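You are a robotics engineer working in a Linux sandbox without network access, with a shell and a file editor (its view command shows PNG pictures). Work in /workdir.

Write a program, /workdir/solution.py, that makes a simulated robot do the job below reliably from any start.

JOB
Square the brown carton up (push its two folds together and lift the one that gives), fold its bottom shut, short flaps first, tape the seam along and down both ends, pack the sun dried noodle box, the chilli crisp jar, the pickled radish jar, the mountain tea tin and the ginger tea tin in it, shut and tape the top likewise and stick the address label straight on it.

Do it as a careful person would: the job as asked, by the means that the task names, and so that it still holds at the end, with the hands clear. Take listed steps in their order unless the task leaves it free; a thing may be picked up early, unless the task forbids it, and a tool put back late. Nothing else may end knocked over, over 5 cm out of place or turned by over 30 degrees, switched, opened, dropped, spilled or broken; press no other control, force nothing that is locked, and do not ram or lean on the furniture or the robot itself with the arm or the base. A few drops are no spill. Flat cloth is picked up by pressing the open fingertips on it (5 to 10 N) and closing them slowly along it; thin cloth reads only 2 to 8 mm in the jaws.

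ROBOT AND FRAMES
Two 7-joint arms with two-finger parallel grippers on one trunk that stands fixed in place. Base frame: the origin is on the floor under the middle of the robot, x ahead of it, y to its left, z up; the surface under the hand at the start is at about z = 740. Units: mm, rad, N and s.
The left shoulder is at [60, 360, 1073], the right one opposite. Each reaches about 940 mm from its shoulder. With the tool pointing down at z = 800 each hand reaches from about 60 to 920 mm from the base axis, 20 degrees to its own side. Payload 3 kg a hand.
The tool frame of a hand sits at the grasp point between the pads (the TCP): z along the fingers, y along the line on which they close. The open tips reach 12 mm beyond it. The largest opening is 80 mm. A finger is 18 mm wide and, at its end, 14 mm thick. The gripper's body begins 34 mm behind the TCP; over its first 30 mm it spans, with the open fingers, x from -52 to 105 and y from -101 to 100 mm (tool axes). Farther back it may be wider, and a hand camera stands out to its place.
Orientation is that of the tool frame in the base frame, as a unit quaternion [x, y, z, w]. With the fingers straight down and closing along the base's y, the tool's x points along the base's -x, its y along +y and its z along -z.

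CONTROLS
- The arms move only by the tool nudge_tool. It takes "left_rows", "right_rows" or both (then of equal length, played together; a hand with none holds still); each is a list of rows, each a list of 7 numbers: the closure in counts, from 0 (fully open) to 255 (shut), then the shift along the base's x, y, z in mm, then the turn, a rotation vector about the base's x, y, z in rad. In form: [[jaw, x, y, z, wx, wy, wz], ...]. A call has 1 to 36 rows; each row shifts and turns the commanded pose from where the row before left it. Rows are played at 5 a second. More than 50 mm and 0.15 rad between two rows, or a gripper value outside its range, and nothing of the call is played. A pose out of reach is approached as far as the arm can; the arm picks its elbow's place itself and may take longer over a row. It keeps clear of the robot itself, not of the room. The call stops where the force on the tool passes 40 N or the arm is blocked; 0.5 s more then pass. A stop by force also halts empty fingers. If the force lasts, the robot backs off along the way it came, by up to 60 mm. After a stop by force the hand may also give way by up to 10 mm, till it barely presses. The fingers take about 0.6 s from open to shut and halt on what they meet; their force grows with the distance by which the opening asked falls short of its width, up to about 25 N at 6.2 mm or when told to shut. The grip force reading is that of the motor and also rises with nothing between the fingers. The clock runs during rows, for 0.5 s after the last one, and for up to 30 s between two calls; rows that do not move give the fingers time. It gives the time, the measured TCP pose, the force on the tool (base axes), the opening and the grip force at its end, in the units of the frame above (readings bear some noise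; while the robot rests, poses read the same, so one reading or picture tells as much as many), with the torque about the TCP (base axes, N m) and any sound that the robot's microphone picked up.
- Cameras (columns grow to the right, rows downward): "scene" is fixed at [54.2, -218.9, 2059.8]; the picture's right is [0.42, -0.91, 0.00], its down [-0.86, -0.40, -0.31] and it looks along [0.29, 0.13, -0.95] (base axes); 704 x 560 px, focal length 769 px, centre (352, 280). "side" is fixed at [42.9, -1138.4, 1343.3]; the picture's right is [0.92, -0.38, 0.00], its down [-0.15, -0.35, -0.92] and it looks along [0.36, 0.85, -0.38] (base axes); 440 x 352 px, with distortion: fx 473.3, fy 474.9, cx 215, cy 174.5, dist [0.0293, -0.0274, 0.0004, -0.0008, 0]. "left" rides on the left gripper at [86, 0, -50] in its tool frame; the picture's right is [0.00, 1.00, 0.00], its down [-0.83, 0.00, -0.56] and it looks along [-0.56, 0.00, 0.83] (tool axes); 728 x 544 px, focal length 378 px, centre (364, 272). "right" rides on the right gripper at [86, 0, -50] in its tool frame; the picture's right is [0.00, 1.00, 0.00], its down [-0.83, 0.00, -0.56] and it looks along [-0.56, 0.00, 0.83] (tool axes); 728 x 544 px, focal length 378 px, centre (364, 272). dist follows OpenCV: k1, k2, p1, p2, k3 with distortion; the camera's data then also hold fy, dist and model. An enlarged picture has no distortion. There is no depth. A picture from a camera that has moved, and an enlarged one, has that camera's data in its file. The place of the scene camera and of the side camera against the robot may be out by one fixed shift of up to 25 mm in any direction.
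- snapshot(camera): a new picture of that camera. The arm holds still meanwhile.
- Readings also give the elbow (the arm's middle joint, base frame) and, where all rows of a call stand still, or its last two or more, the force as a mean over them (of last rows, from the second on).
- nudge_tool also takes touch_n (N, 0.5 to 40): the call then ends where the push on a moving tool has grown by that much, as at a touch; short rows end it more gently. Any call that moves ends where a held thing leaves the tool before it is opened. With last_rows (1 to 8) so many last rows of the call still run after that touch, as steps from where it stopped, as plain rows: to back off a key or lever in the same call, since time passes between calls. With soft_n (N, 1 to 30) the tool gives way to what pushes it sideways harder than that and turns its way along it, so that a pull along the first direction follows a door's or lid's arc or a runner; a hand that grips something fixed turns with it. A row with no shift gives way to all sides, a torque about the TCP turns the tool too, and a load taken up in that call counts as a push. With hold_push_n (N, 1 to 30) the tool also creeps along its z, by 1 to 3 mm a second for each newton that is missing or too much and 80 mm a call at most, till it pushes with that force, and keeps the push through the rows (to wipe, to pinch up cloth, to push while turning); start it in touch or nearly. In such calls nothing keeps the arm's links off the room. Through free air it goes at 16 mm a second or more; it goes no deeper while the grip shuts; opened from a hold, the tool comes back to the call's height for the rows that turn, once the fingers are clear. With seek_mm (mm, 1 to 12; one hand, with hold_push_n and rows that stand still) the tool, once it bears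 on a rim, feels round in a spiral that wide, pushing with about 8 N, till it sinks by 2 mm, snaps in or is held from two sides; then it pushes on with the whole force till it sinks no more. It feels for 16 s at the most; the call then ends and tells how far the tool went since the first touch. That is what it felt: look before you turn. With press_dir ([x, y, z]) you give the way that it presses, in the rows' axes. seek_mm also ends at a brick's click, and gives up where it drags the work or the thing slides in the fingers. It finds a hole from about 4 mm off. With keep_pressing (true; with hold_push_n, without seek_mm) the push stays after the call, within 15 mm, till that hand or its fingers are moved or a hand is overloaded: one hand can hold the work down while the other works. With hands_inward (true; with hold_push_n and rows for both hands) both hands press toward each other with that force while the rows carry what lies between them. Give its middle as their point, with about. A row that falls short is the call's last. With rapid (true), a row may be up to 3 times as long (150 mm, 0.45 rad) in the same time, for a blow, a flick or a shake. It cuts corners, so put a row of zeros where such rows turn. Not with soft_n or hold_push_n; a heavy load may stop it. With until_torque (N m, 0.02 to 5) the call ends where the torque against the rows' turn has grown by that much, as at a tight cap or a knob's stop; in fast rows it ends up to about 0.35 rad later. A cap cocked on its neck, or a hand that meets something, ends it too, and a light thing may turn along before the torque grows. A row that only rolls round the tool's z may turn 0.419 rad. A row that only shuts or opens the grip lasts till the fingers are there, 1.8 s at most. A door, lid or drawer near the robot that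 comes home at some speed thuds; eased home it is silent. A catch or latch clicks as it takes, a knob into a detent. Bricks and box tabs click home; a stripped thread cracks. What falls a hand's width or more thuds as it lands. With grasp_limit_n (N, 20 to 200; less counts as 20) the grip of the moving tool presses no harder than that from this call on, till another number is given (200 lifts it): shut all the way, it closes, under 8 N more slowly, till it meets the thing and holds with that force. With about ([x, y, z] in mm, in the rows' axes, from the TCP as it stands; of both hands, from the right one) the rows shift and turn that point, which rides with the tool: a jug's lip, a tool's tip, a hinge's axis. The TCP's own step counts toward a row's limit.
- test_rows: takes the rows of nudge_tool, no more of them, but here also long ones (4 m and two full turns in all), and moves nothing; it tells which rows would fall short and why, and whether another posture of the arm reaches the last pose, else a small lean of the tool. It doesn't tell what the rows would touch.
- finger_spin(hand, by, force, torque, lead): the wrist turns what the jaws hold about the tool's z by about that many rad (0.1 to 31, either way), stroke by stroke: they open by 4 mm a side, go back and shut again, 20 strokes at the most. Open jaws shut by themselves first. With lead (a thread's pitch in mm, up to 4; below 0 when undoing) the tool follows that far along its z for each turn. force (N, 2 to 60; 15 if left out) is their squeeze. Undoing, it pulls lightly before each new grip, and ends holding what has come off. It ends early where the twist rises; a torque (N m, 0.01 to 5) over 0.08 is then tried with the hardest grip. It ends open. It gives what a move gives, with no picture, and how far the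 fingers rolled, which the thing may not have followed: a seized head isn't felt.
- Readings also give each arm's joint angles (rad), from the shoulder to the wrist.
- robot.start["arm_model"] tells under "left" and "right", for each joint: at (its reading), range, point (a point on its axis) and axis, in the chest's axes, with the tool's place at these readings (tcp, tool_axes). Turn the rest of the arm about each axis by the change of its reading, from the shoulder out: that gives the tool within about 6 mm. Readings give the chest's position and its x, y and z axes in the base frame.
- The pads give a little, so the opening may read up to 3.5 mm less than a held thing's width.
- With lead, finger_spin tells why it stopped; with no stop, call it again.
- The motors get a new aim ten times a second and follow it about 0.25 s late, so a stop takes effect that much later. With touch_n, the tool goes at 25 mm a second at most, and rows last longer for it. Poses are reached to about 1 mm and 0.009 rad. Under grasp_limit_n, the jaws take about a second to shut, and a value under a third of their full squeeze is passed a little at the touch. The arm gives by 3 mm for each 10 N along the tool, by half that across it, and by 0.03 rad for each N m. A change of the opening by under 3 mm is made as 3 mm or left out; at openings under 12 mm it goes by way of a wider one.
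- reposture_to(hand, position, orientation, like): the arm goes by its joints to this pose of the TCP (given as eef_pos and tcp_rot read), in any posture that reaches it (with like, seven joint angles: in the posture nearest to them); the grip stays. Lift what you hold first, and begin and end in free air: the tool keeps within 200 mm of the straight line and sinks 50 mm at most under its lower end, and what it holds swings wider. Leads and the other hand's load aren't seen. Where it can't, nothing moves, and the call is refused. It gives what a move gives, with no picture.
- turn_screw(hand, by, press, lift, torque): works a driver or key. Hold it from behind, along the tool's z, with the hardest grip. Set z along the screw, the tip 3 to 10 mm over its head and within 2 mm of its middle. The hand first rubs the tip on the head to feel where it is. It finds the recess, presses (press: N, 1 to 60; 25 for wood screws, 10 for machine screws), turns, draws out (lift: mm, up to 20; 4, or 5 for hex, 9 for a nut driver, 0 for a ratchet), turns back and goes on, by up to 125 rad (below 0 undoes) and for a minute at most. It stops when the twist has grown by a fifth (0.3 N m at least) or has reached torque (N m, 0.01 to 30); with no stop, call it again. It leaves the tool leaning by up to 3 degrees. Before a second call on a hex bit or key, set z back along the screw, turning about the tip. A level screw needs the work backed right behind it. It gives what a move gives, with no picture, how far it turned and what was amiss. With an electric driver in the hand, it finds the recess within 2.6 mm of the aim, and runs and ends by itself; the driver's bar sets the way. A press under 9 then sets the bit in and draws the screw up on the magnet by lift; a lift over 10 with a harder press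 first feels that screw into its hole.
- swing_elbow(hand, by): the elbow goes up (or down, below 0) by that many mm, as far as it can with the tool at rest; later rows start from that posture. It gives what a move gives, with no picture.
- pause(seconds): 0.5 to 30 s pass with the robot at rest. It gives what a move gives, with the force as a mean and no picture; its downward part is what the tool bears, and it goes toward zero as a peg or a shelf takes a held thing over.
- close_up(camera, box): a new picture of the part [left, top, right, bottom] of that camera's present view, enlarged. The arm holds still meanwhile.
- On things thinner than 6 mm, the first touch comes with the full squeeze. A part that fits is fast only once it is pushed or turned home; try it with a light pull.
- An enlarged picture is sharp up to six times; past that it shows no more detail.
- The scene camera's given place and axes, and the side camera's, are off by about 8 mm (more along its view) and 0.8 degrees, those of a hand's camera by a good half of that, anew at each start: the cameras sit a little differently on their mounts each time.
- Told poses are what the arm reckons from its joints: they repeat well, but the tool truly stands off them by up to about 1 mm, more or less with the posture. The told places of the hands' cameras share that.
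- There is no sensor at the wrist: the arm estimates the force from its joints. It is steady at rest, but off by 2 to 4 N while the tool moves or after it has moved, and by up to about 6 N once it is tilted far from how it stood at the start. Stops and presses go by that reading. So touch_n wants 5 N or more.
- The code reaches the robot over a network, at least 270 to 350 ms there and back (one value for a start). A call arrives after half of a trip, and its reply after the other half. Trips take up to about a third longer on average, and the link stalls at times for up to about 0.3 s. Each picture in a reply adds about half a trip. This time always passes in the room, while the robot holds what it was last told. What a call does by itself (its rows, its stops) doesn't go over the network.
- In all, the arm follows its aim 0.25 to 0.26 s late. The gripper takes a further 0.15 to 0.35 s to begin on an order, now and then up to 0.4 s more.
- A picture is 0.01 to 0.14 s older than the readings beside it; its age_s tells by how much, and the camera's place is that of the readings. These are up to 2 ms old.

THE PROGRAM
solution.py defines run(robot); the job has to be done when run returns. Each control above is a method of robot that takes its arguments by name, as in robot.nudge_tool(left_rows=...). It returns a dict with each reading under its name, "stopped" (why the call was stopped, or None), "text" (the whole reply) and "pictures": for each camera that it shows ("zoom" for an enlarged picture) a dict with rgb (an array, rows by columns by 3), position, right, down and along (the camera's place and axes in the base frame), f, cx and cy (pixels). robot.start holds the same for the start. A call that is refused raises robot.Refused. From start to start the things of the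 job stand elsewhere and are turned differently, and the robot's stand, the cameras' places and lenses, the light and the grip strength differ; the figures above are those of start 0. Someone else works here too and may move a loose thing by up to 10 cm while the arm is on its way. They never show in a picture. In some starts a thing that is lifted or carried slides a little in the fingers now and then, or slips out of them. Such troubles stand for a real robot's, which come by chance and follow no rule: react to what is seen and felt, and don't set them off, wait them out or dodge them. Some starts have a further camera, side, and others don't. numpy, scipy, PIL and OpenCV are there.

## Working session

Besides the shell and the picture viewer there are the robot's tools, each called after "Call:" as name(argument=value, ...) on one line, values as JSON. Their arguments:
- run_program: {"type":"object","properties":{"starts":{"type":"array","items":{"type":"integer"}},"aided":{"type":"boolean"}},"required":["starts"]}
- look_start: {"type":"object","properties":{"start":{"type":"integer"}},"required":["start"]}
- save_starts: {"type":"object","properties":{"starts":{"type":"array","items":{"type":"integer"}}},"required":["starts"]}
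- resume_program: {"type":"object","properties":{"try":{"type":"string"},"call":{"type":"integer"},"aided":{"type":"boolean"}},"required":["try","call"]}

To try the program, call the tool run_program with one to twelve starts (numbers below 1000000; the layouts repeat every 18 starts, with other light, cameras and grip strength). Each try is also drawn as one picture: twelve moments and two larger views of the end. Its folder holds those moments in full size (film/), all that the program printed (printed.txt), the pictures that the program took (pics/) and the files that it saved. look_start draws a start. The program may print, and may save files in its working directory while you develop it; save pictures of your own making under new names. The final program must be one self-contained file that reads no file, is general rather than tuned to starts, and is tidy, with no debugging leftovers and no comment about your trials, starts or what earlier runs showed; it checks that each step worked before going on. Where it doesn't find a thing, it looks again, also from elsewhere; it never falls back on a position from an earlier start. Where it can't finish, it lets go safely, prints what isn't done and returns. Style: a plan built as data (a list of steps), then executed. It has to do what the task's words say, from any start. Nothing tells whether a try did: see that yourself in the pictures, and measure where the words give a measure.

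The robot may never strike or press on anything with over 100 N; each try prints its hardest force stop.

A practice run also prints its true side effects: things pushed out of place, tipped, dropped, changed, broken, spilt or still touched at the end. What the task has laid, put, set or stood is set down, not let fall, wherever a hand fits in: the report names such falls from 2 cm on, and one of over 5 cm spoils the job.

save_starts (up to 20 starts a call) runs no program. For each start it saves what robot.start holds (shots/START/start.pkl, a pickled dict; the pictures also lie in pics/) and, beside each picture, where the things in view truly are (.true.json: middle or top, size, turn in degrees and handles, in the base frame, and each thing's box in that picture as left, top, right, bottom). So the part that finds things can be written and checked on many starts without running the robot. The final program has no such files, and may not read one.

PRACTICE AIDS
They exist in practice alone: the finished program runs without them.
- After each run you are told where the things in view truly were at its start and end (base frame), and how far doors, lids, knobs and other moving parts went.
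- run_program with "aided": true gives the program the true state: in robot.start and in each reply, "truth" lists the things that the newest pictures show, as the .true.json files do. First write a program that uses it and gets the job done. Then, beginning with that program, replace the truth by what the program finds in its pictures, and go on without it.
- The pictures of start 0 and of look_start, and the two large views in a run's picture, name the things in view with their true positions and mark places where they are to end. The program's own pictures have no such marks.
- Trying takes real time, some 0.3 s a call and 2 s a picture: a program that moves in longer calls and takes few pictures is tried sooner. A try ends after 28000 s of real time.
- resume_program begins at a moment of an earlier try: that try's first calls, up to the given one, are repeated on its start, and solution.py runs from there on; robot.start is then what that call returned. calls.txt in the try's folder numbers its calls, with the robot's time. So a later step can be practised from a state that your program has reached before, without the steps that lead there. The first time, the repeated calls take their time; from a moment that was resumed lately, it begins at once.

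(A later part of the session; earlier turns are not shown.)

View /workdir/pics/m.png

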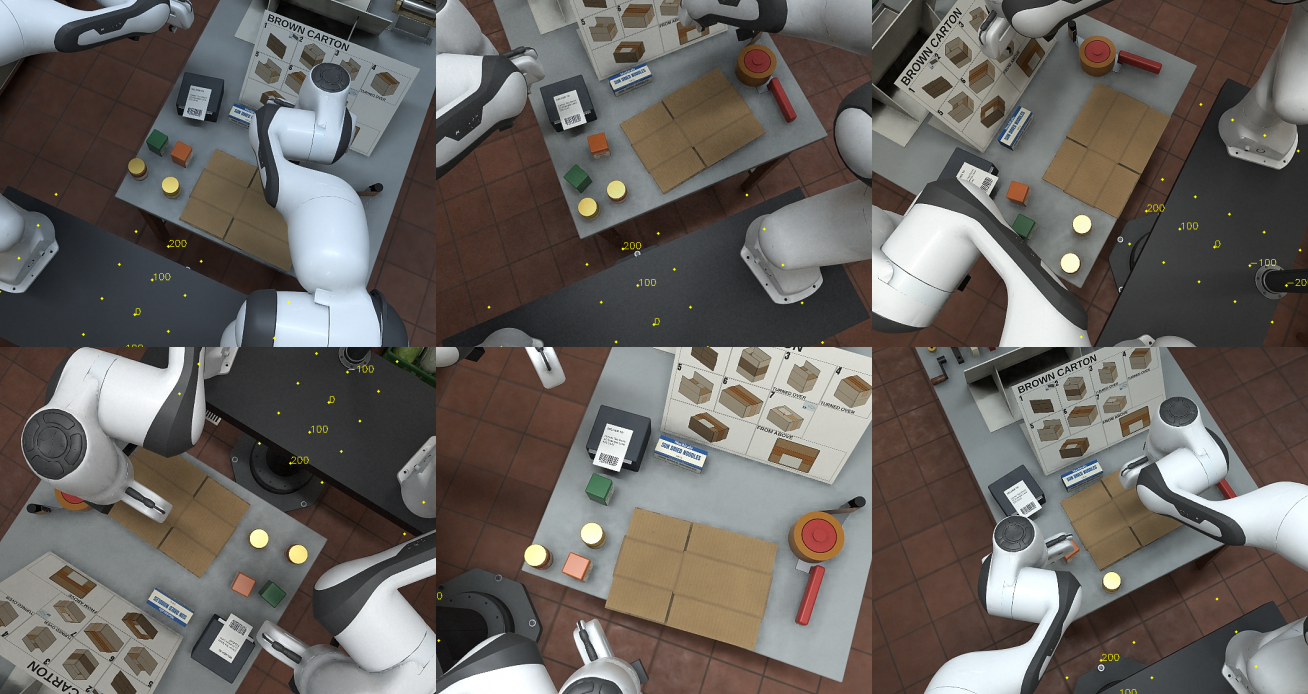

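```bash
cd /workdir; ls src dev; wc -l src/*; cat src/a_core.py src/b_arm.py
```

```text
dev:
base.py
bk.py
col.py
fold.py
geo.py
gun.py
k2.py
kin.py
lay.py
mk.py
mont.py
off.py
pl.py
show.sh
sq.py
tip.py
top.py

src:
a_core.py
b_arm.py
c_rig.py
e_carton.py
f_steps.py
z_dev.py
  110 src/a_core.py
   86 src/b_arm.py
  106 src/c_rig.py
   46 src/e_carton.py
  112 src/f_steps.py
   61 src/z_dev.py
  521 total
"""Sets up a flat carton, packs it, tapes it and labels it with two arms. Units: mm, N, degrees."""
import math

import cv2
import numpy as np
from scipy.spatial.transform import Rotation

X, Y, Z = np.eye(3)
HANDS = ('left', 'right')
OTHER = {'left': 'right', 'right': 'left'}
SIDE = {'left': 1, 'right': -1}
TABLE = 740.0
HIGH = 1090.0                       # height at which the hands travel


class Trouble(Exception):
    """A step did not work."""


# ---------------------------------------------------------------- geometry

def vec(*values):
    return np.array(values, float)


def unit(v):
    return np.asarray(v, float) / np.linalg.norm(v)


def cos_sin(angle):
    return math.cos(math.radians(angle)), math.sin(math.radians(angle))


def shift(x=0.0, y=0.0, z=0.0):
    T = np.eye(4)
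    T[:3, 3] = x, y, z
    return T


def turn(axis, angle):
    T = np.eye(4)
    T[:3, :3] = Rotation.from_rotvec(unit(axis) * math.radians(angle)).as_matrix()
    return T


def stand(x, y, yaw, z=TABLE):
    return shift(x, y, z) @ turn(Z, yaw)


def axes(z, x):
    """The orientation whose z axis is z and whose x axis is nearest to x."""
    z = unit(z)
    x = unit(x - z * np.dot(x, z))
    T = np.eye(4)
    T[:3, :3] = np.column_stack([x, np.cross(z, x), z])
    return T


def touch(place, orientation, part=(0, 0, 0)):
    """The tool pose that brings the tool's point `part` to `place`."""
    return shift(*place) @ orientation @ shift(*-vec(*part))


def apply(T, points):
    return np.asarray(points, float) @ T[..., :3, :3].swapaxes(-1, -2) + (T[:3, 3] if T.ndim == 2 else T[..., None, :3, 3])


def yaw_of(T):
    return math.degrees(math.atan2(T[1, 0], T[0, 0]))


def wrap(angle, period=360):
    return (angle + period / 2) % period - period / 2


def raised(T, height=HIGH):
    return shift(z=max(0, height - T[2, 3])) @ T


def difference(a, b):
    return b[:3, 3] - a[:3, 3], Rotation.from_matrix(b[:3, :3] @ a[:3, :3].T).as_rotvec()


def blend(a, b, share):
    move, spin = difference(a, b)
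    T = shift(*(a[:3, 3] + move * share))
    T[:3, :3] = Rotation.from_rotvec(spin * share).as_matrix() @ a[:3, :3]
    return T


def row_count(a, b, step, spin_step):
    move, spin = difference(a, b)
    return max(1, math.ceil(max(np.linalg.norm(move) / step, np.linalg.norm(spin) / spin_step) - 1e-6))


def filled(poses, step=45, spin_step=0.2):
    out = [poses[0]]
    for a, b in zip(poses, poses[1:]):
        n = row_count(a, b, step, spin_step)
        out += [blend(a, b, k / n) for k in range(1, n + 1)]
    return np.array(out)


DOWN = axes(-Z, -X)                 # fingers down, closing along y, camera toward the robot


def box_distance(box, centres, radii):
    """Distances from spheres to a box, which is given as (pose, half sizes)."""
    outside = np.abs(apply(np.linalg.inv(box[0]), centres)) - box[1]
    return np.linalg.norm(np.maximum(outside, 0), axis=-1) + np.minimum(outside.max(-1), 0) - radii


# ---------------------------------------------------------------- the arms' kinematics and outline

def beads(a, b, radius, count):
    return [np.r_[vec(*a) + (vec(*b) - vec(*a)) * t, radius] for t in np.linspace(0, 1, count)]


HAND_BODY = np.array(beads((0, -80, -54), (0, 80, -54), 21, 9) + beads((0, -76, -78), (0, 76, -78), 25, 7)
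                     + beads((-38, 0, -55), (-38, 0, -68), 17, 2) + beads((96, 0, -57), (104, 0, -61), 20, 2)
                     + beads((0, 0, -219), (0, 0, -137), 45, 3) + [[58, 0, -125, 28]])
LINK_BEADS = 21                     # the first spheres of an outline belong to the links, the rest to the hand


class Arm:
    """Works on whole batches of joint vectors."""

    def __init__(self, model, chest):
        self.zero, self.limits = np.array(model['at']), np.array(model['range'])
        self.axis = np.array([unit(a) for a in model['axis']])
        self.shoulder = np.add(model['point'][0], chest)
        self.link = np.diff(np.vstack([model['point'], model['tcp']]), axis=0)
        self.tool = Rotation.from_matrix(np.array(model['tool_axes']).T).as_matrix()
        self.cross = np.array([np.cross(np.eye(3), a) for a in self.axis])
        self.cross2 = self.cross @ self.cross

    def forward(self, q):
        """Gives the tool's place and orientation and each joint's place and axis."""
        angle = (q - self.zero)[..., None, None]
        joint = np.eye(3) + np.sin(angle) * self.cross + (1 - np.cos(angle)) * self.cross2
        R, places, directions = np.eye(3), [np.broadcast_to(self.shoulder, q.shape[:-1] + (3,))], []
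        for i in range(7):
            R = R @ joint[..., i, :, :]
            directions.append(R @ self.axis[i])
            places.append(places[-1] + R @ self.link[i])
        return places[-1], R @ self.tool, np.stack(places[:-1], -2), np.stack(directions, -2)

    def solve(self, q, pose, rounds):
        middle, half = self.limits.mean(1), np.ptp(self.limits, axis=1) / 2
        for k in range(rounds + 1):
            p, R, places, directions = self.forward(q)
            error = np.concatenate([(pose[..., :3, 3] - p) / 300,
                                    Rotation.from_matrix(pose[..., :3, :3] @ R.swapaxes(1, 2)).as_rotvec()], -1)
            if k == rounds:
                return q, 300 * np.linalg.norm(error, axis=1)
            J = np.concatenate([np.cross(directions, p[:, None] - places) / 300, directions], -1)
            W = np.clip(1.02 - ((q - middle) / half) ** 6, 0.02, 1)[..., None] * J
            dq = (W @ np.linalg.solve(J.swapaxes(1, 2) @ W + 1e-4 * np.eye(6), error[..., None]))[..., 0]
            q = np.clip(q + dq * np.minimum(1, 0.4 / (np.abs(dq).max(1, keepdims=True) + 1e-9)), *self.limits.T)

    def follow(self, q, poses):
        """Joint paths along the poses from each of q, and how far (rad) they stay from limits and singular postures."""
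        path, margin = [], np.inf
        for k in range(poses.shape[-3]):
            q, error = self.solve(q, poses[..., k, :, :], 3 if k else 25)
            free = np.minimum(q - self.limits[:, 0], self.limits[:, 1] - q).min(-1)
            free = np.minimum(free, np.minimum(np.abs(q[:, 5]) - 0.05, q[:, 3] - 0.5))
            margin = np.minimum(margin, free - np.maximum(error - 0.5, 0) / 10)
            path.append(q)
        return np.stack(path, 1), margin

    def outline(self, q, load=None):
        """Spheres (centres, radii) round the links, the hand and what it holds."""
        p, R, places, directions = self.forward(q)
        elbow, wrist, a4, a5, a6 = places[..., 3, :], places[..., 4, :], *np.moveaxis(directions[..., 3:6, :], -2, 0)
        fore = a5 * np.sign((a5 * (wrist - elbow)).sum(-1, keepdims=True))
        links = [(places[..., 0, :], places[..., 2, :], 62, 5), (elbow - 45 * a4, elbow + 45 * a4, 60, 3),
                 (wrist - 354 * fore, wrist - 234 * fore, 57, 3),
                 (wrist - 194 * fore + 45 * a6, wrist - 64 * fore + 82 * a6, 40, 4),
                 (wrist - 5 * a6, wrist + 82 * a6, 48, 3), (wrist, p - 207 * R[..., 2], 46, 3)]
        hand = HAND_BODY if load is None else np.vstack([HAND_BODY, load])
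        centres = np.stack([a + (b - a) * t for a, b, _, n in links for t in np.linspace(0, 1, n)], -2)
        centres = np.concatenate([centres, p[..., None, :] + hand[:, :3] @ R.swapaxes(-1, -2)], -2)
        return centres, np.r_[[r for _, _, r, n in links for _ in range(n)], hand[:, 3]]

    def seeds(self, count):
        low, high = vec(-1, -0.5, -0.8, 1.2, -2.4, 0.6, -3.0), vec(1, 0.8, 0.8, 2.6, 2.4, 2.2, 1.6)
        return np.random.default_rng(0).uniform(low, high, (count, 7))


def arm_gap(a, b, whole):
    """The least distance between two outlines; hand against hand counts only if `whole`."""
    gaps = np.linalg.norm(a[0][..., :, None, :] - b[0][..., None, :, :], axis=-1) - a[1][:, None] - b[1]
    if not whole:
        gaps[..., LINK_BEADS:, LINK_BEADS:] = np.inf
    return gaps.min((-1, -2))
```

```bash
cd /workdir; cat src/c_rig.py src/e_carton.py
```

```text
# ---------------------------------------------------------------- moving

class Rig:
    """The robot, with the poses and openings that its hands were last told."""

    def __init__(self, robot):
        self.robot, self.now = robot, robot.start
        self.arms = {h: Arm(robot.start['arm_model'][h], robot.start['chest position']) for h in HANDS}
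        self.aim = {h: self.pose(h) for h in HANDS}
        self.jaws = {h: 80 for h in HANDS}
        self.load = {h: None for h in HANDS}        # spheres round what a hand holds
        self.things = {'table': (shift(z=TABLE - 500), vec(3000, 3000, 560))}      # boxes that the arms avoid

    def pose(self, hand):
        T = shift(*self.now[hand + '_eef_pos'])
        T[:3, :3] = Rotation.from_quat(self.now[hand + '_tcp_rot']).as_matrix()
        return T

    def joints(self, hand):
        return np.array(self.now[hand + '_joint angles'])

    def force(self, hand):
        return np.array(self.now[hand + '_force'])

    def width(self, hand):
        return self.now[hand + '_grip_width']

    def move_both(self, ways, step=45.0, spin=0.14, **options):
        """Plays equally long lists of poses, or of (pose, opening), for one or both hands. True if they ran through."""
        rows, aim = {h: [] for h in ways}, dict(self.aim)
        for points in zip(*ways.values()):
            goals = {}
            for hand, point in zip(ways, points):
                goals[hand], self.jaws[hand] = point if isinstance(point, tuple) else (point, self.jaws[hand])
            n = max(row_count(aim[h], goals[h], step, spin) for h in ways)
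            for hand in ways:
                closure = round(255 * (1 - self.jaws[hand] / 80))
                rows[hand] += [[closure] + (np.concatenate(difference(aim[hand], goals[hand])) / n).tolist()] * n
            aim.update(goals)
        for first in range(0, max(map(len, rows.values())), 36):
            self.now = self.robot.nudge_tool(**{h + '_rows': rows[h][first:first + 36] for h in ways}, **options)
            if self.now['stopped'] or 'out of reach' in self.now['text'] or 'other arm' in self.now['text']:
                self.aim = {h: self.pose(h) for h in HANDS}
                if 'touch_n' in options and 'limit' not in (self.now['stopped'] or 'limit'):
                    return False
                raise Trouble(self.now['stopped'] or 'a pose is out of reach')
        self.aim = aim
        return True

    def move(self, hand, *points, **options):
        return self.move_both({hand: points}, **options)

    def grip(self, hand, opening, **options):
        self.move(hand, (self.aim[hand], opening), **options)

    def rise(self, hand, height=HIGH):
        if self.aim[hand][2, 3] < height - 20:
            self.move(hand, raised(self.aim[hand], height))

    def outline(self, hand):
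        return self.arms[hand].outline(self.joints(hand), self.load[hand])

    def room(self, hand, paths, others, whole=False):
        """The room that joint paths leave to the things and to other outlines; for the hand itself only if `whole`."""
        centres, radii = self.arms[hand].outline(paths, self.load[hand])
        part = slice(None if whole else LINK_BEADS)
        gaps = [box_distance(box, centres[..., part, :], radii[part]).min((1, 2)) / 100 for box in self.things.values()]
        return np.min(gaps + [arm_gap((centres, radii), other, whole).min(1) / 150 for other in others], 0)

    def posture(self, hand, stroke, others=(), from_here=False):
        """The joint path that suits the stroke best, and its score: over 0 it is feasible, at 0.6 it is easy."""
        arm, here = self.arms[hand], self.joints(hand)
        paths, margin = arm.follow(np.vstack([here, arm.seeds(47)]), filled(stroke))
        score = np.minimum(np.minimum(margin, 0.6), self.room(hand, paths[:, ::2], others))
        if from_here:
            lead = np.linspace(here, paths[:, 0], 12, axis=1)
            score = np.minimum(score, self.room(hand, lead[:, 1:], [self.outline(OTHER[hand])], True) + 0.1)
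        twist = 0.04 * np.abs(paths[..., [0, 2]]).max(1).sum(1) + 0.02 * np.abs(paths[..., 4]).max(1)
        best = np.argmax(score - twist - 0.02 * from_here * np.abs(paths[:, 0] - here).max(1))
        return paths[best], score[best]

    def reach(self, hand, stroke, others=None):
        """Goes through free air to the stroke's first pose, in a posture from which the arm can follow all of it."""
        self.rise(hand)
        path, score = self.posture(hand, stroke, [self.outline(OTHER[hand])] if others is None else others, True)
        if score < -0.05:
            raise Trouble('the %s arm cannot reach its work' % hand)
        self.reposture(hand, stroke[0], path[0])
        return path

    def reposture(self, hand, pose, joints):
        try:
            self.now = self.robot.reposture_to(hand=hand, position=pose[:3, 3].tolist(), like=joints.tolist(),
                                               orientation=Rotation.from_matrix(pose[:3, :3]).as_quat().tolist())
        except self.robot.Refused as refusal:
            raise Trouble(str(refusal))
        self.aim[hand] = self.pose(hand)
        if self.now['stopped']:
            raise Trouble(self.now['stopped'])

    def park(self, hand):
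        place = shift(330, 480 * SIDE[hand], HIGH + 30) @ DOWN
        if np.linalg.norm(difference(self.aim[hand], place)[0]) > 10:
            self.reach(hand, [place])


# ---------------------------------------------------------------- strokes, in the frame of the standing carton:
# origin in the middle of the walls, x across the seam and away from the robot, y along the seam, z up

BOTTOM_UP, UPRIGHT = TABLE + 119, TABLE + 52        # height of that origin
LID = 52                                            # outer face of the shut flaps
ACROSS = axes(-Z, Y)                                # fingers down, closing across the seam


def short_flap_pose(side, angle, press):
    """The shut fingers on the free edge of a short flap."""
    c, s = cos_sin(angle)
    return shift(-28, side * (102 - 71 * s + 4 * c), 56 + 71 * c + 4 * s - press) @ DOWN


def pinch_pose(side, angle, end=-1, out=0):
    """The jaws round the end of a long flap; `out` draws them off it along the hinge."""
    return (shift(70 * side, 0, 48) @ turn(Y, -angle * side) @ shift(2 * side, end * (91 + out), 54)
            @ axes(-end * Y, Z))


def pinch_stroke(side, start=0):
    return ([pinch_pose(side, start, out=70), pinch_pose(side, start)]
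            + [pinch_pose(side, a) for a in np.linspace(start, 60, 12)[1:]] + [pinch_pose(side, 60, out=70)])


def holder_pose(along, bearing, lean, camera, height):
    """One open finger on each long flap, the hand leaning toward `bearing`."""
    return (shift(0, along, LID + height) @ turn(Z, bearing) @ turn(X, -lean) @ axes(-Z, camera * Y)
            @ shift(-8 * camera, 0, -12))


DROOP = 19                                          # the tape gun sags till its handle lies on the hand's camera
GUN_IN_HAND = turn(Y, DROOP)                        # gun axes: x toward the handle's tail, z toward the plate
ROLLER = vec(-186, -34.4, 0)
GUN_BODY = np.array(beads((113, 0, 0), (-10, 0, 0), 19, 6) + beads((-150, -15, -12), (-180, -28, -12), 19, 2)
                    + beads((-150, -15, 12), (-180, -28, 12), 19, 2)
                    + [[30 * math.cos(a) - 78, 30 * math.sin(a) + 27, 0, 34] for a in np.arange(6) * math.pi / 3])
GUN_BODY[:, :3] = apply(GUN_IN_HAND, GUN_BODY[:, :3])


def gun_pose(along, height, slope, way=-1):
    """The roller's axis `along` the pull, which runs toward way * y; the handle rises at `slope` over the pull."""
    c, s = cos_sin(slope)
    return touch((0, way * along, height), axes(way * X, vec(0, way * c, s)), ROLLER) @ np.linalg.inv(GUN_IN_HAND)
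```

```bash
cd /workdir; cat src/f_steps.py src/z_dev.py; cat /tmp/t.py; cat dev/mk.py dev/off.py
```

```text
# ---------------------------------------------------------------- steps

def best_of(rig, options, others=None):
    """Of (hand, stroke, ...) options, the one that the arms can follow best."""
    def score(option):
        near = [rig.outline(OTHER[option[0]])] if others is None else others
        return rig.posture(option[0], option[1], near)[1]
    return max(options, key=score)


def clear_of_table(carton, foot, gap):
    """The carton's pose, moved up or down till its lowest edge is `gap` over the table."""
    lowest = min(apply(carton, (x, 0, z))[2] for x in (-74, 74) for z in (-foot, 119))
    return shift(z=TABLE + gap - lowest) @ carton


def stand_up(rig, lying, goal):
    """Takes the lying carton by its upper long flap and stands it at the goal with that flap up."""
    foot, pitch = goal[2, 3] - TABLE, 35

    def rolled(angle):
        return lying @ shift(-74, 0, -foot) @ turn(Y, angle) @ shift(74, 0, foot)

    def option(hand, camera):
        def on_flap(carton, skew=0):
            return carton @ shift(72, 0, 100) @ turn(Y, skew) @ axes(-Z, camera * Y)
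        start = on_flap(lying, pitch)
        before = shift(*lying[:3, 2] * 55) @ start
        lift = [(on_flap(rolled(a), pitch - a), 7 + 28 * math.tan(math.radians(pitch - a))) for a in range(0, pitch + 1, 5)]
        carry = [on_flap(clear_of_table(blend(rolled(pitch), goal, s), foot, 14)) for s in np.linspace(0, 1, 9)]
        end = on_flap(goal)
        return hand, [raised(before), before, start] + carry + [end, raised(end)], lift, carry

    hand, stroke, lift, carry = best_of(rig, [option(h, c) for h in HANDS for c in (1, -1)], others=[])
    rig.park(OTHER[hand])
    rig.reach(hand, stroke)
    rig.move(hand, (stroke[1], 80), stroke[2], step=30)
    rig.grip(hand, lift[0][1])
    rig.move(hand, *lift[1:], step=8)
    rig.grip(hand, 0)
    if not 1.5 < rig.width(hand) < 8:
        raise Trouble('the flap is not in the jaws')
    rig.move(hand, *carry, step=20)
    rig.move(hand, stroke[-2], step=4)
    rig.grip(hand, 40)
    rig.move(hand, stroke[-1])


def fold_short_flap(rig, carton, hand, side, peak):
    arc = [short_flap_pose(side, a, 3.5) for a in np.linspace(0, peak, 19)]
    back = [short_flap_pose(side, a, 0) for a in np.linspace(peak, 45, 6)[1:]] + [short_flap_pose(side, 45, -70)]
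    arc, back = [carton @ p for p in arc], [carton @ p for p in back]
    over = shift(z=10) @ arc[0]
    rig.reach(hand, [raised(over), over] + arc + back)
    rig.move(hand, (over, 0))
    rig.move(hand, arc[0], step=3)
    rig.move(hand, *arc[1:], step=8)
    rig.move(hand, *back, step=20)


def fold_long_flaps(rig, carton, start=0):
    """The right hand rolls each long flap in by its end while the left holds down what is folded."""
    def place(*poses):
        return [carton @ p for p in poses]

    def on_far_flap(height):
        return carton @ touch((36, 60, LID + height), turn(Y, 25) @ DOWN, (-8, 0, 12))

    far, near = place(*pinch_stroke(1, start)), place(*pinch_stroke(-1, start))
    hold, over_hold = place(shift(-38, 0, 56) @ DOWN, shift(-38, 0, 160) @ DOWN)
    over_both, on_both, shut = place(*[shift(0, 70, 60 + h) @ ACROSS for h in (75, 22, 2)])
    rig.park('right')
    left = rig.reach('left', [raised(hold), hold, over_hold, on_far_flap(95), on_far_flap(0), on_far_flap(75), over_both, shut])
    rig.move('left', (shift(z=60) @ hold, 80))
    rig.move('left', hold, step=10)
    rig.reach('right', [raised(far[0])] + far + near + [raised(near[-1])])
    for stroke in (far, near):
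        rig.move('right', (stroke[0], 50), step=30)
        rig.move('right', stroke[1], step=20)
        rig.grip('right', 0)
        if not 1.5 < rig.width('right') < 8:
            raise Trouble('the long flap is not in the jaws')
        rig.move('right', *stroke[2:-1])
        if stroke is far:
            rig.move('left', over_hold, (on_far_flap(95), 0), on_far_flap(40))
            rig.move('left', on_far_flap(21), step=8)
        else:
            rig.move('left', (on_far_flap(75), 50), over_both, shift(z=28) @ on_both, step=30)
            rig.move('left', on_both, step=8)
        rig.grip('right', 12)
        rig.move('right', stroke[-1], step=15)
        rig.move('left', on_far_flap(-1) if stroke is far else shut, step=6)
    rig.move('left', over_both, step=15)


def gun_grasp(gun, lean=0):
    """`gun` has its origin under the roll's middle and its x toward the roller."""
    return gun @ shift(-78, -27.3, 29) @ DOWN @ turn(Y, -lean)


def take_gun(rig, gun):
    grasps = [gun_grasp(gun, lean) for lean in (16, 8, 0, -8)]
    grasp = best_of(rig, [('right', [raised(g), g]) for g in grasps])[1][1]
    over = shift(z=70) @ grasp
    rig.reach('right', [raised(over), over, grasp])
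    rig.move('right', (over, 50))
    rig.move('right', grasp, step=15)
    rig.grip('right', 0)
    rig.move('right', shift(z=100) @ grasp, step=8)
    rig.load['right'] = GUN_BODY


# ================================================================ development only
import pickle, time, sys
np.set_printoptions(precision=1, suppress=True, linewidth=200)
class Spy:
    """counts the calls and prints one line for each"""
    def __init__(s, robot, n=0, loud=True):
        s.r = robot; s.n = n; s.Refused = robot.Refused; s.start = dict(robot.start); s.loud = loud; s.T = {}
        if 'left_eef_pos' not in s.start: s.start.update(s.pause(seconds=0.5))
        if 'arm_model' not in s.start: s.start.update(ARM0)
    def __getattr__(s, name):
        def call(**kw):
            try: r = getattr(s.r, name)(**kw)
            except s.Refused as e:
                print('REFUSED', name, str(e)[:200]); raise
            s.n += 1
            if 'truth' in r and r.get('pictures'): s.T = {t['name']: t for t in r['truth']}
            hands = [h for h in HANDS if h + '_rows' in kw or kw.get('hand') == h]
            extra = [l for l in r['text'].split('\n') if l and not l.startswith(('t:', 'left_', 'right_', 'chest', 'stops so far', 'hardest press', 'left joints', 'right joints'))] if hands else []
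            if hands and (s.loud or extra):
                print('%3d' % s.n, ' | '.join('%s %s F%s w%.0f' % (h[0], np.round(r[h + '_eef_pos']).astype(int), np.round(r[h + '_force']).astype(int), r[h + '_grip_width']) for h in hands),
                      *([np.array(r[hands[0] + '_joint angles'])] if name == 'reposture_to' else []), *[e[:150] for e in extra])
            return r
        return call
def snap(rig, names=('wall', 'bottom'), cam='side', box=None, around=None, size=200):
    spy = rig.robot
    if around is not None:
        c = CAMS[cam]; d = vec(*around) - c['position']; z = d @ c['along']
        u, v, r = c['cx'] + c['f'] * (d @ c['right']) / z, c['cy'] + c['f'] * (d @ c['down']) / z, c['f'] * size / z
        H, W = c['shape']; box = [int(max(0, u - r)), int(max(0, v - r * .8)), int(min(W, u + r)), int(min(H, v + r * .8))]
    spy.close_up(camera=cam, box=box) if box else spy.snapshot(camera=cam)
    out = []
    for n, t in sorted(spy.T.items()):
        if any(k in n for k in names) and 'leaflet' not in n:
            n = n.replace('brown carton ', '').replace(' flap', '').replace('bottom', 'b').replace(' top', ' t')
            out.append('%s %.0f' % (n, t['now']) if 'now' in t else '%s %s y%s t%s' % (n, t.get('centre', t.get('top')), t.get('yaw'), t.get('tilt')))
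    print('%3d SNAP' % spy.n, '; '.join(out))
    return spy.T
def true_carton(rig, near, which='bottom'):
    T = snap(rig, ('left wall', which), around=near[:3, 3], size=260)
    if 'brown carton' not in T or 'brown carton back wall' not in T: T = {**snap(rig, (), cam='scene'), **T}
    f, k = vec(*T['brown carton']['centre']), vec(*T['brown carton back wall']['centre'])
    F = stand(*(f + k)[:2] / 2, yaw_of(near) + wrap(T['brown carton']['yaw'] - 90 - yaw_of(near), 180), (f + k)[2] / 2)
    rig.things['carton'] = (F, vec(76, 106, 119))
    print('    carton', F[:3, 3], 'yaw %.1f' % yaw_of(F), 'tilt', T['brown carton']['tilt'], 'skew', (k - f) @ F[:3, 1]); return F
def true_gun(rig, near):
    T = snap(rig, ('tape',), around=near); t = T['red tape gun']
    return stand(*t['handles'][0][:2], t['yaw']) @ shift(125, 27.3)
def in_hand(rig):
    T = rig.robot.T
    if 'red tape gun' in T: print('    in hand', apply(np.linalg.inv(rig.pose('right')), [T['red tape gun']['centre'], T['red tape gun']['handles'][0]]).ravel(), rig.now['right_ft_torque'])
def begin(robot, n, left, right, leaflet=(774, -150, 0)):
    rig = Rig(Spy(robot, n)); rig.things['leaflet'] = (stand(*leaflet, 873) @ shift(-48) @ turn(Y, 20), vec(5, 210, 141)); rig.jaws = {'left': left, 'right': right}
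    return rig
_posture = Rig.posture
def posture(self, hand, stroke, others=(), from_here=False):
    r = _posture(self, hand, stroke, others, from_here)
    if from_here and r[1] < 0.45: print('    score', hand, round(r[1], 2), r[0][0], r[0][-1])
    return r
Rig.posture = posture
def run(robot):
    rig = begin(robot, 107, 80, 0); rig.load['right'] = GUN_BODY
    F = true_carton(rig, stand(410, -165, 0, BOTTOM_UP)); rig.things['carton'] = (F, vec(76, 106, 70))
    G = lambda *a: F @ gun_pose(*a)
    def look(size=260, dy=0): snap(rig, ('front bottom', 'back bottom'), around=F[:3, 3] + vec(0, dy, 70), size=size); in_hand(rig); print('    ', rig.robot.T.get('brown carton', {}).get('centre'))
    stroke = [G(-150, 110, 95), G(-150, 2, 95), G(-110, 2, 95), G(-110, 52, 95), G(-104, 62, 105), G(104, 62, 60), G(112, 52, 35), G(112, 0, 35), G(112, 0, 65)]
    path, _ = rig.posture('right', stroke)
    O = rig.arms['right'].outline(path[3:10:2], GUN_BODY); O = [(c, O[1]) for c in O[0]]
    H = lambda h: F @ holder_pose(-70, 45, 45, 1, h)
    wait = shift(-130, 60, 40) @ H(75)
    left = rig.reach('left', [wait, H(75), H(-2)], O)
    rig.reach('right', stroke, [rig.arms['left'].outline(left[0])])
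    rig.move('right', stroke[1], step=25)
    rig.move('left', (H(75), 70), H(60)); rig.move('left', H(-2), step=6); look()
    rig.move('right', G(-120, 2, 95), step=15); rig.move('right', G(-98, 2, 95), step=3)
    rig.move('right', G(-102, 10, 95), G(-102, 36, 95), G(-114, 48, 95), step=4)
    rig.move('right', *[G(-104 - 12 * cos_sin(a)[0], 52 + 12 * cos_sin(a)[1], 95 + a / 9) for a in (0, 30, 60, 90)], G(-98, 60, 105), G(-88, 60, 105), step=4); look()
    rig.move('left', H(30), step=10); look()
    rig.move('left', H(75), wait)
    rig.move('right', G(0, 60, 82), step=8); look()
    rig.move('right', G(98, 60, 60), step=8); look()
    rig.move('right', G(98, 72, 60), step=4); look(160, -100)
"""mk.py START TAIL: builds solution.py from src/ with the development tail"""
import sys, glob, pickle, numpy as np
st = pickle.load(open(f'/workdir/shots/{int(sys.argv[1]) % 18}/start.pkl', 'rb'))
cams = {c: {**{k: np.array(p[k]).tolist() for k in ('position', 'right', 'down', 'along', 'f', 'cx', 'cy')}, 'shape': p['rgb'].shape[:2]} for c, p in st['pictures'].items() if c in ('side', 'scene')}
s = ''.join(open(f).read() for f in sorted(glob.glob('/workdir/src/*.py')))
s += 'CAMS = %r\nARM0 = %r\n' % (cams, {'arm_model': st['arm_model']})
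open('/workdir/solution.py', 'w').write(s + (open(sys.argv[2]).read() if sys.argv[2] != '-' else sys.stdin.read()))
"""offline use of the program's parts"""
import glob, pickle, sys
exec(''.join(open(f).read() for f in sorted(glob.glob('/workdir/src/*.py'))))
class Fake:
    Refused = RuntimeError
    def __init__(s, n): s.start = pickle.load(open(f'/workdir/shots/{n}/start.pkl', 'rb'))
rig = Rig(Fake(11))
def hand_gap(Tl, Tr, load=None, wl=80):
    f = np.array(beads((0,wl/2+7,4),(0,wl/2+13,-26),10,3) + beads((0,-wl/2-7,4),(0,-wl/2-13,-26),10,3))
    a = np.vstack([HAND_BODY, f]); b = HAND_BODY if load is None else np.vstack([HAND_BODY, load])
    return (np.linalg.norm(apply(Tl, a[:, :3])[:, None] - apply(Tr, b[:, :3])[None], axis=-1) - a[:, 3, None] - b[:, 3]).min()
```

View /workdir/start0/pics/000_scene.png

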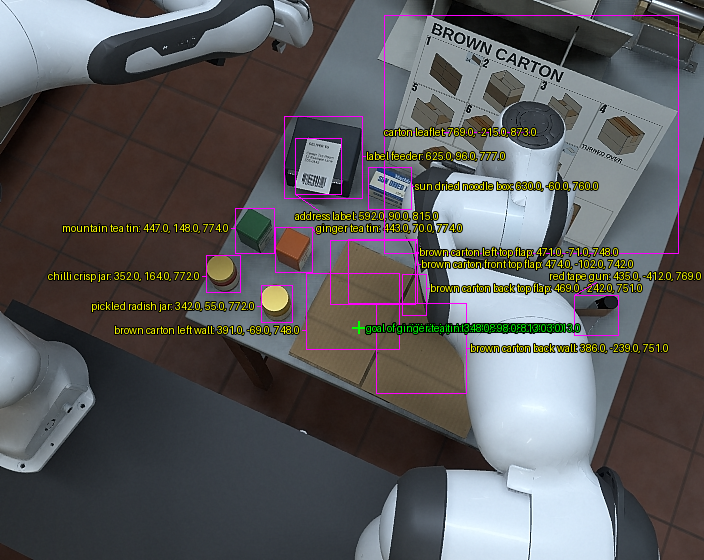

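```bash
cd /workdir; ls runs | tail -30; ls runs/052* runs/052*/pics; cat runs/052*/printed.txt; cat shots/11/pics/000_scene.true.json | head -c 5000
```

```text
024_start11
025_start11
026_start11
027_start11
028_start11
029_start11
030_start11
031_start11
032_start11
033_start11
034_start11
035_start11
036_start11
037_start11
038_start11
038_start3
039_start11
040_start11
041_start11
042_start11
043_start11
044_start11
045_start11
046_start11
047_start11
048_start11
049_start11
050_start11
051_start11
052_start11
runs/052_start11:
calls.txt
film
film.png
pics
printed.txt
solution.py

runs/052_start11/pics:
140_zoom.json
140_zoom.png
108 SNAP back b 49; front b 36; left b 87; right b 88
    carton [ 418.  -166.5  859. ] yaw 1.0 tilt 90 skew -3.512994222125217
    score left 0.25 [-0.4 -1.4  1.5  2.3  1.7  0.8 -0.5] [-0.9 -1.4  1.8  1.9  2.   0.7 -0.7]
REFUSED reposture_to it found no way there; nothing moved
Traceback (most recent call last):
  File "solution.py", line 291, in reposture
    self.now = self.robot.reposture_to(hand=hand, position=pose[:3, 3].tolist(), like=joints.tolist(),
               ~~~~~~~~~~~~~~~~~~~~~~~^^^^^^^^^^^^^^^^^^^^^^^^^^^^^^^^^^^^^^^^^^^^^^^^^^^^^^^^^^^^^^^^
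  File "solution.py", line 474, in call
    try: r = getattr(s.r, name)(**kw)
             ~~~~~~~~~~~~~~~~~~^^^^^^
Refused: it found no way there; nothing moved

During handling of the above exception, another exception occurred:

Traceback (most recent call last):
  File "solution.py", line 534, in run
    left = rig.reach('left', [wait, H(75), H(-2)], O)
  File "solution.py", line 286, in reach
    self.reposture(hand, stroke[0], path[0])
    ~~~~~~~~~~~~~~^^^^^^^^^^^^^^^^^^^^^^^^^^
  File "solution.py", line 294, in reposture
    raise Trouble(str(refusal))
<run_path>.Trouble: it found no way there; nothing moved
{"time_s": 0.0, "things": [{"name": "brown carton", "centre": [378.0, -52.0, 742.0], "size": [200.0, 96.0, 4.0], "yaw": -90.0, "tilt": 0, "foot_top_z": [740.0, 743.0], "box": [308, 264, 397, 336]}, {"name": "sun dried noodle box", "centre": [630.0, -45.0, 760.0], "size": [116.0, 44.0, 40.0], "yaw": -90.0, "tilt": 0, "foot_top_z": [740.0, 780.0], "box": [202, 171, 261, 244]}, {"name": "brown carton inside", "top": [336.0, -52.0, 813.0], "size": [188.0, 128.0], "yaw": -90.0}, {"name": "chilli crisp jar", "centre": [311.0, 208.0, 772.0], "size": [50.0, 50.0, 64.0], "yaw": -33.0, "tilt": 0, "foot_top_z": [740.0, 804.0], "box": [304, 408, 337, 442]}, {"name": "pickled radish jar", "centre": [332.0, 110.0, 772.0], "size": [50.0, 50.0, 64.0], "yaw": 99.0, "tilt": 0, "foot_top_z": [740.0, 804.0], "box": [323, 346, 355, 382]}, {"name": "mountain tea tin", "centre": [460.0, 184.0, 774.0], "size": [47.0, 47.0, 68.0], "yaw": -88.0, "tilt": 0, "foot_top_z": [740.0, 808.0], "box": [225, 345, 268, 388]}, {"name": "ginger tea tin", "centre": [518.0, 116.0, 774.0], "size": [47.0, 47.0, 68.0], "yaw": -79.0, "tilt": 0, "foot_top_z": [740.0, 808.0], "box": [216, 292, 258, 334]},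 {"name": "address label", "centre": [625.0, 143.0, 815.0], "size": [62.0, 100.0, 0.0], "yaw": -86.0, "tilt": 0, "foot_top_z": [814.0, 816.0], "box": [135, 261, 204, 316]}, {"name": "carton leaflet", "centre": [774.0, -150.0, 873.0], "size": [420.0, 193.0, 265.0], "yaw": -90.0, "tilt": 0, "foot_top_z": [740.0, 1005.0], "box": [35, 0, 299, 247]}, {"name": "brown carton back top flap", "centre": [462.0, -192.0, 751.0], "handles": [[489.0, -192.0, 751.0]], "moves": "turns", "axis": [0.0, 1.0, 0.0], "pivot": [426.0, -192.0, 751.0], "now": 0.0, "shut_open": [90.0, 0.0], "box": [313, 132, 398, 237]}, {"name": "red tape gun", "centre": [500.0, -369.0, 769.0], "size": [307.0, 125.0, 58.0], "yaw": 7.0, "tilt": 0, "foot_top_z": [740.0, 798.0], "handles": [[409.0, -398.0, 769.0]], "box": [316, 32, 468, 123]}, {"name": "brown carton right top flap", "centre": [458.0, -222.0, 744.0], "handles": [[485.0, -222.0, 744.0]], "moves": "turns", "axis": [0.0, -1.0, 0.03], "pivot": [422.0, -222.0, 744.0], "now": -0.0, "shut_open": [90.0, 0.0]}, {"name": "brown carton front top flap", "centre": [461.0, -52.0, 742.0], "handles": [[489.0, -52.0, 742.0]], "moves": "turns", "axis": [0.0, -1.0, 0.0], "pivot": [426.0, -52.0, 742.0], "now": 0.0, "shut_open": [90.0, 0.0], "box": [274, 220, 347, 307]}, {"name": "brown carton left top flap", "centre": [457.0, -22.0, 748.0], "handles": [[485.0, -22.0, 748.0]], "moves": "turns", "axis": [0.0, 1.0, -0.03], "pivot": [422.0, -22.0, 748.0], "now": 0.0, "shut_open": [90.0, 0.0], "box": [275, 223, 348, 307]}, {"name": "brown carton back wall", "centre": [378.0, -192.0, 751.0], "moves": "turns", "axis": [-1.0, 0.0, 0.0], "pivot": [378.0, -292.0, 749.0], "now": 178.0, "shut_open": [90.0, 0.0], "box": [347, 148, 448, 264]}, {"name": "brown carton right wall", "centre":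 [378.0, -222.0, 744.0], "moves": "turns", "axis": [-1.0, 0.0, 0.0], "pivot": [378.0, -152.0, 743.0], "now": 2.0, "shut_open": [90.0, 0.0]}]}
```

```bash
cd /workdir; ls runs/051*/pics runs/047*/pics | head -80; cat runs/047*/printed.txt | tail -60; sed -n '/^def run/,$p' runs/047*/solution.py
```

```text
runs/047_start11/pics:
200_zoom.json
200_zoom.png
201_zoom.json
201_zoom.png
205_zoom.json
205_zoom.png
210_zoom.json
210_zoom.png
212_zoom.json
212_zoom.png
217_zoom.json
217_zoom.png

runs/051_start11/pics:
130_zoom.json
130_zoom.png
141_zoom.json
141_zoom.png
   SNAP C back bottom 90.3; C front bottom 90.3; C left bottom 90.0; C left wall 89.5; C right bottom 90.0
      box [ 486.  -105.5  859. ] yaw -4.0 tilt 90
 t 275.2 | r [ 475. -264. 1047.] F[ 0.3 -1.7 -2.4] w22.0 
 t 278.0 | r [ 476.6 -239.  1047.1] F[-0.8 -7.7 -3.5] w23.2 
   roller [   0.3 -101.6    1.7]
[-0.66, -0.11, 0.12]
 t 280.9 | r [ 476.5 -238.5 1085.3] F[ 0.1 -7.7 -4.2] w23.2 
    >> heard: rip, rip
   SNAP C back bottom 90.3; C front bottom 90.3; red tape gun [476.0, -260.0, 1038.0] y-95.0 t90
       [414.0, -100.0, 859.0] T [-0.67, -0.07, 0.13]
 t 284.1 | r [ 480.5 -184.1 1127.7] F[ 0.  -0.5 -3.8] w22.0 
 t 286.3 | r [ 479.7 -183.2 1114. ] F[-0.4 -0.5 25.7] w22.0 
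    >> heard: rip
    off right [-0.7  2.2  7.4] 0.009
   roller [  0.1 -91.7  66.3]
 t 288.4 | r [ 481.  -169.2 1112.8] F[ 0.8 -2.7  2.6] w22.0 stopped in row 5 (left hand): the arm was blocked (hand on something outside); the commanded pose is now the measured one
    off right [ -2.6 -28.7   6.2] 0.018
   SNAP C back bottom 90.3; C front bottom 90.3; red tape gun [480.0, -199.0, 1070.0] y-94.0 t90
       [414.0, -100.0, 859.0] T [0.17, 0.13, 0.13]
 t 289.9 | r [ 480.3 -168.3 1112.7] F[ 1.3 -3.3  1.9] w22.0 
    >> right hand out of reach, approached as far as the arm can: row 1 (row 1: the arm would meet the other arm; short by 15.0 mm and 0.0 rad)
    off right [  7.6 127.7  10.7] 0.627
   SNAP C back bottom 90.3; C front bottom 90.3; red tape gun [479.0, -198.0, 1070.0] y-94.0 t90
       [414.0, -100.0, 859.0] T [0.22, 0.09, 0.28]
 t 301.0 | r [ 472.5 -295.3 1082.2] F[-0.5 -1.6  0.2] w22.4 
    >> heard: rip
   roller [ -1.4 -94.9  59.9]
 t 304.0 | r [ 474.9 -240.4 1082.2] F[ 1.7 -2.5  3.5] w22.0 
    >> heard: rip, rip
   SNAP C back bottom 90.3; C front bottom 90.3; red tape gun [476.0, -241.0, 1034.0] y87.0 t90
       [414.0, -100.0, 859.0] T [0.58, -0.16, 0.37]
def run(robot):
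    b = Bot(robot); b.jaw['left'] = 130; B = Box(b, 'bottom')
    box = [160, 120, 300, 260]
    def rel(): print('   roller', B.Q.T @ (b.pose('right')[0] + b.pose('right')[1] @ ROLLER - B.c))
    b.path(right=[gun(B, -125, 48, 90), gun(B, -125, 2, 90)])
    b.path(right=[gun(B, -98, 2, 90)], step=3); rel(); print(b.last['right_ft_torque'])
    b.path(right=[gun(B, -98, 40, 90)], step=4); gunlook(b, B, box=box)
    b.path(right=[gun(B, -125, 40, 90), gun(B, -125, 80, 90), gun(B, -95, 80, 75)], step=20)
    b.path(right=[gun(B, -95, 59, 75)], step=3); rel()
    b.path(right=[gun(B, -50, 59, 75)], step=5); gunlook(b, B, box=box)
    b.path(right=[gun(B, -50, 80, 75), gun(B, -95, 80, 110)], step=20); gunlook(b, B, box=box)
    b.path(right=[gun(B, -95, 59, 110)], step=3); rel()
    b.path(right=[gun(B, -40, 59, 110)], step=5); gunlook(b, B, box=box)
```

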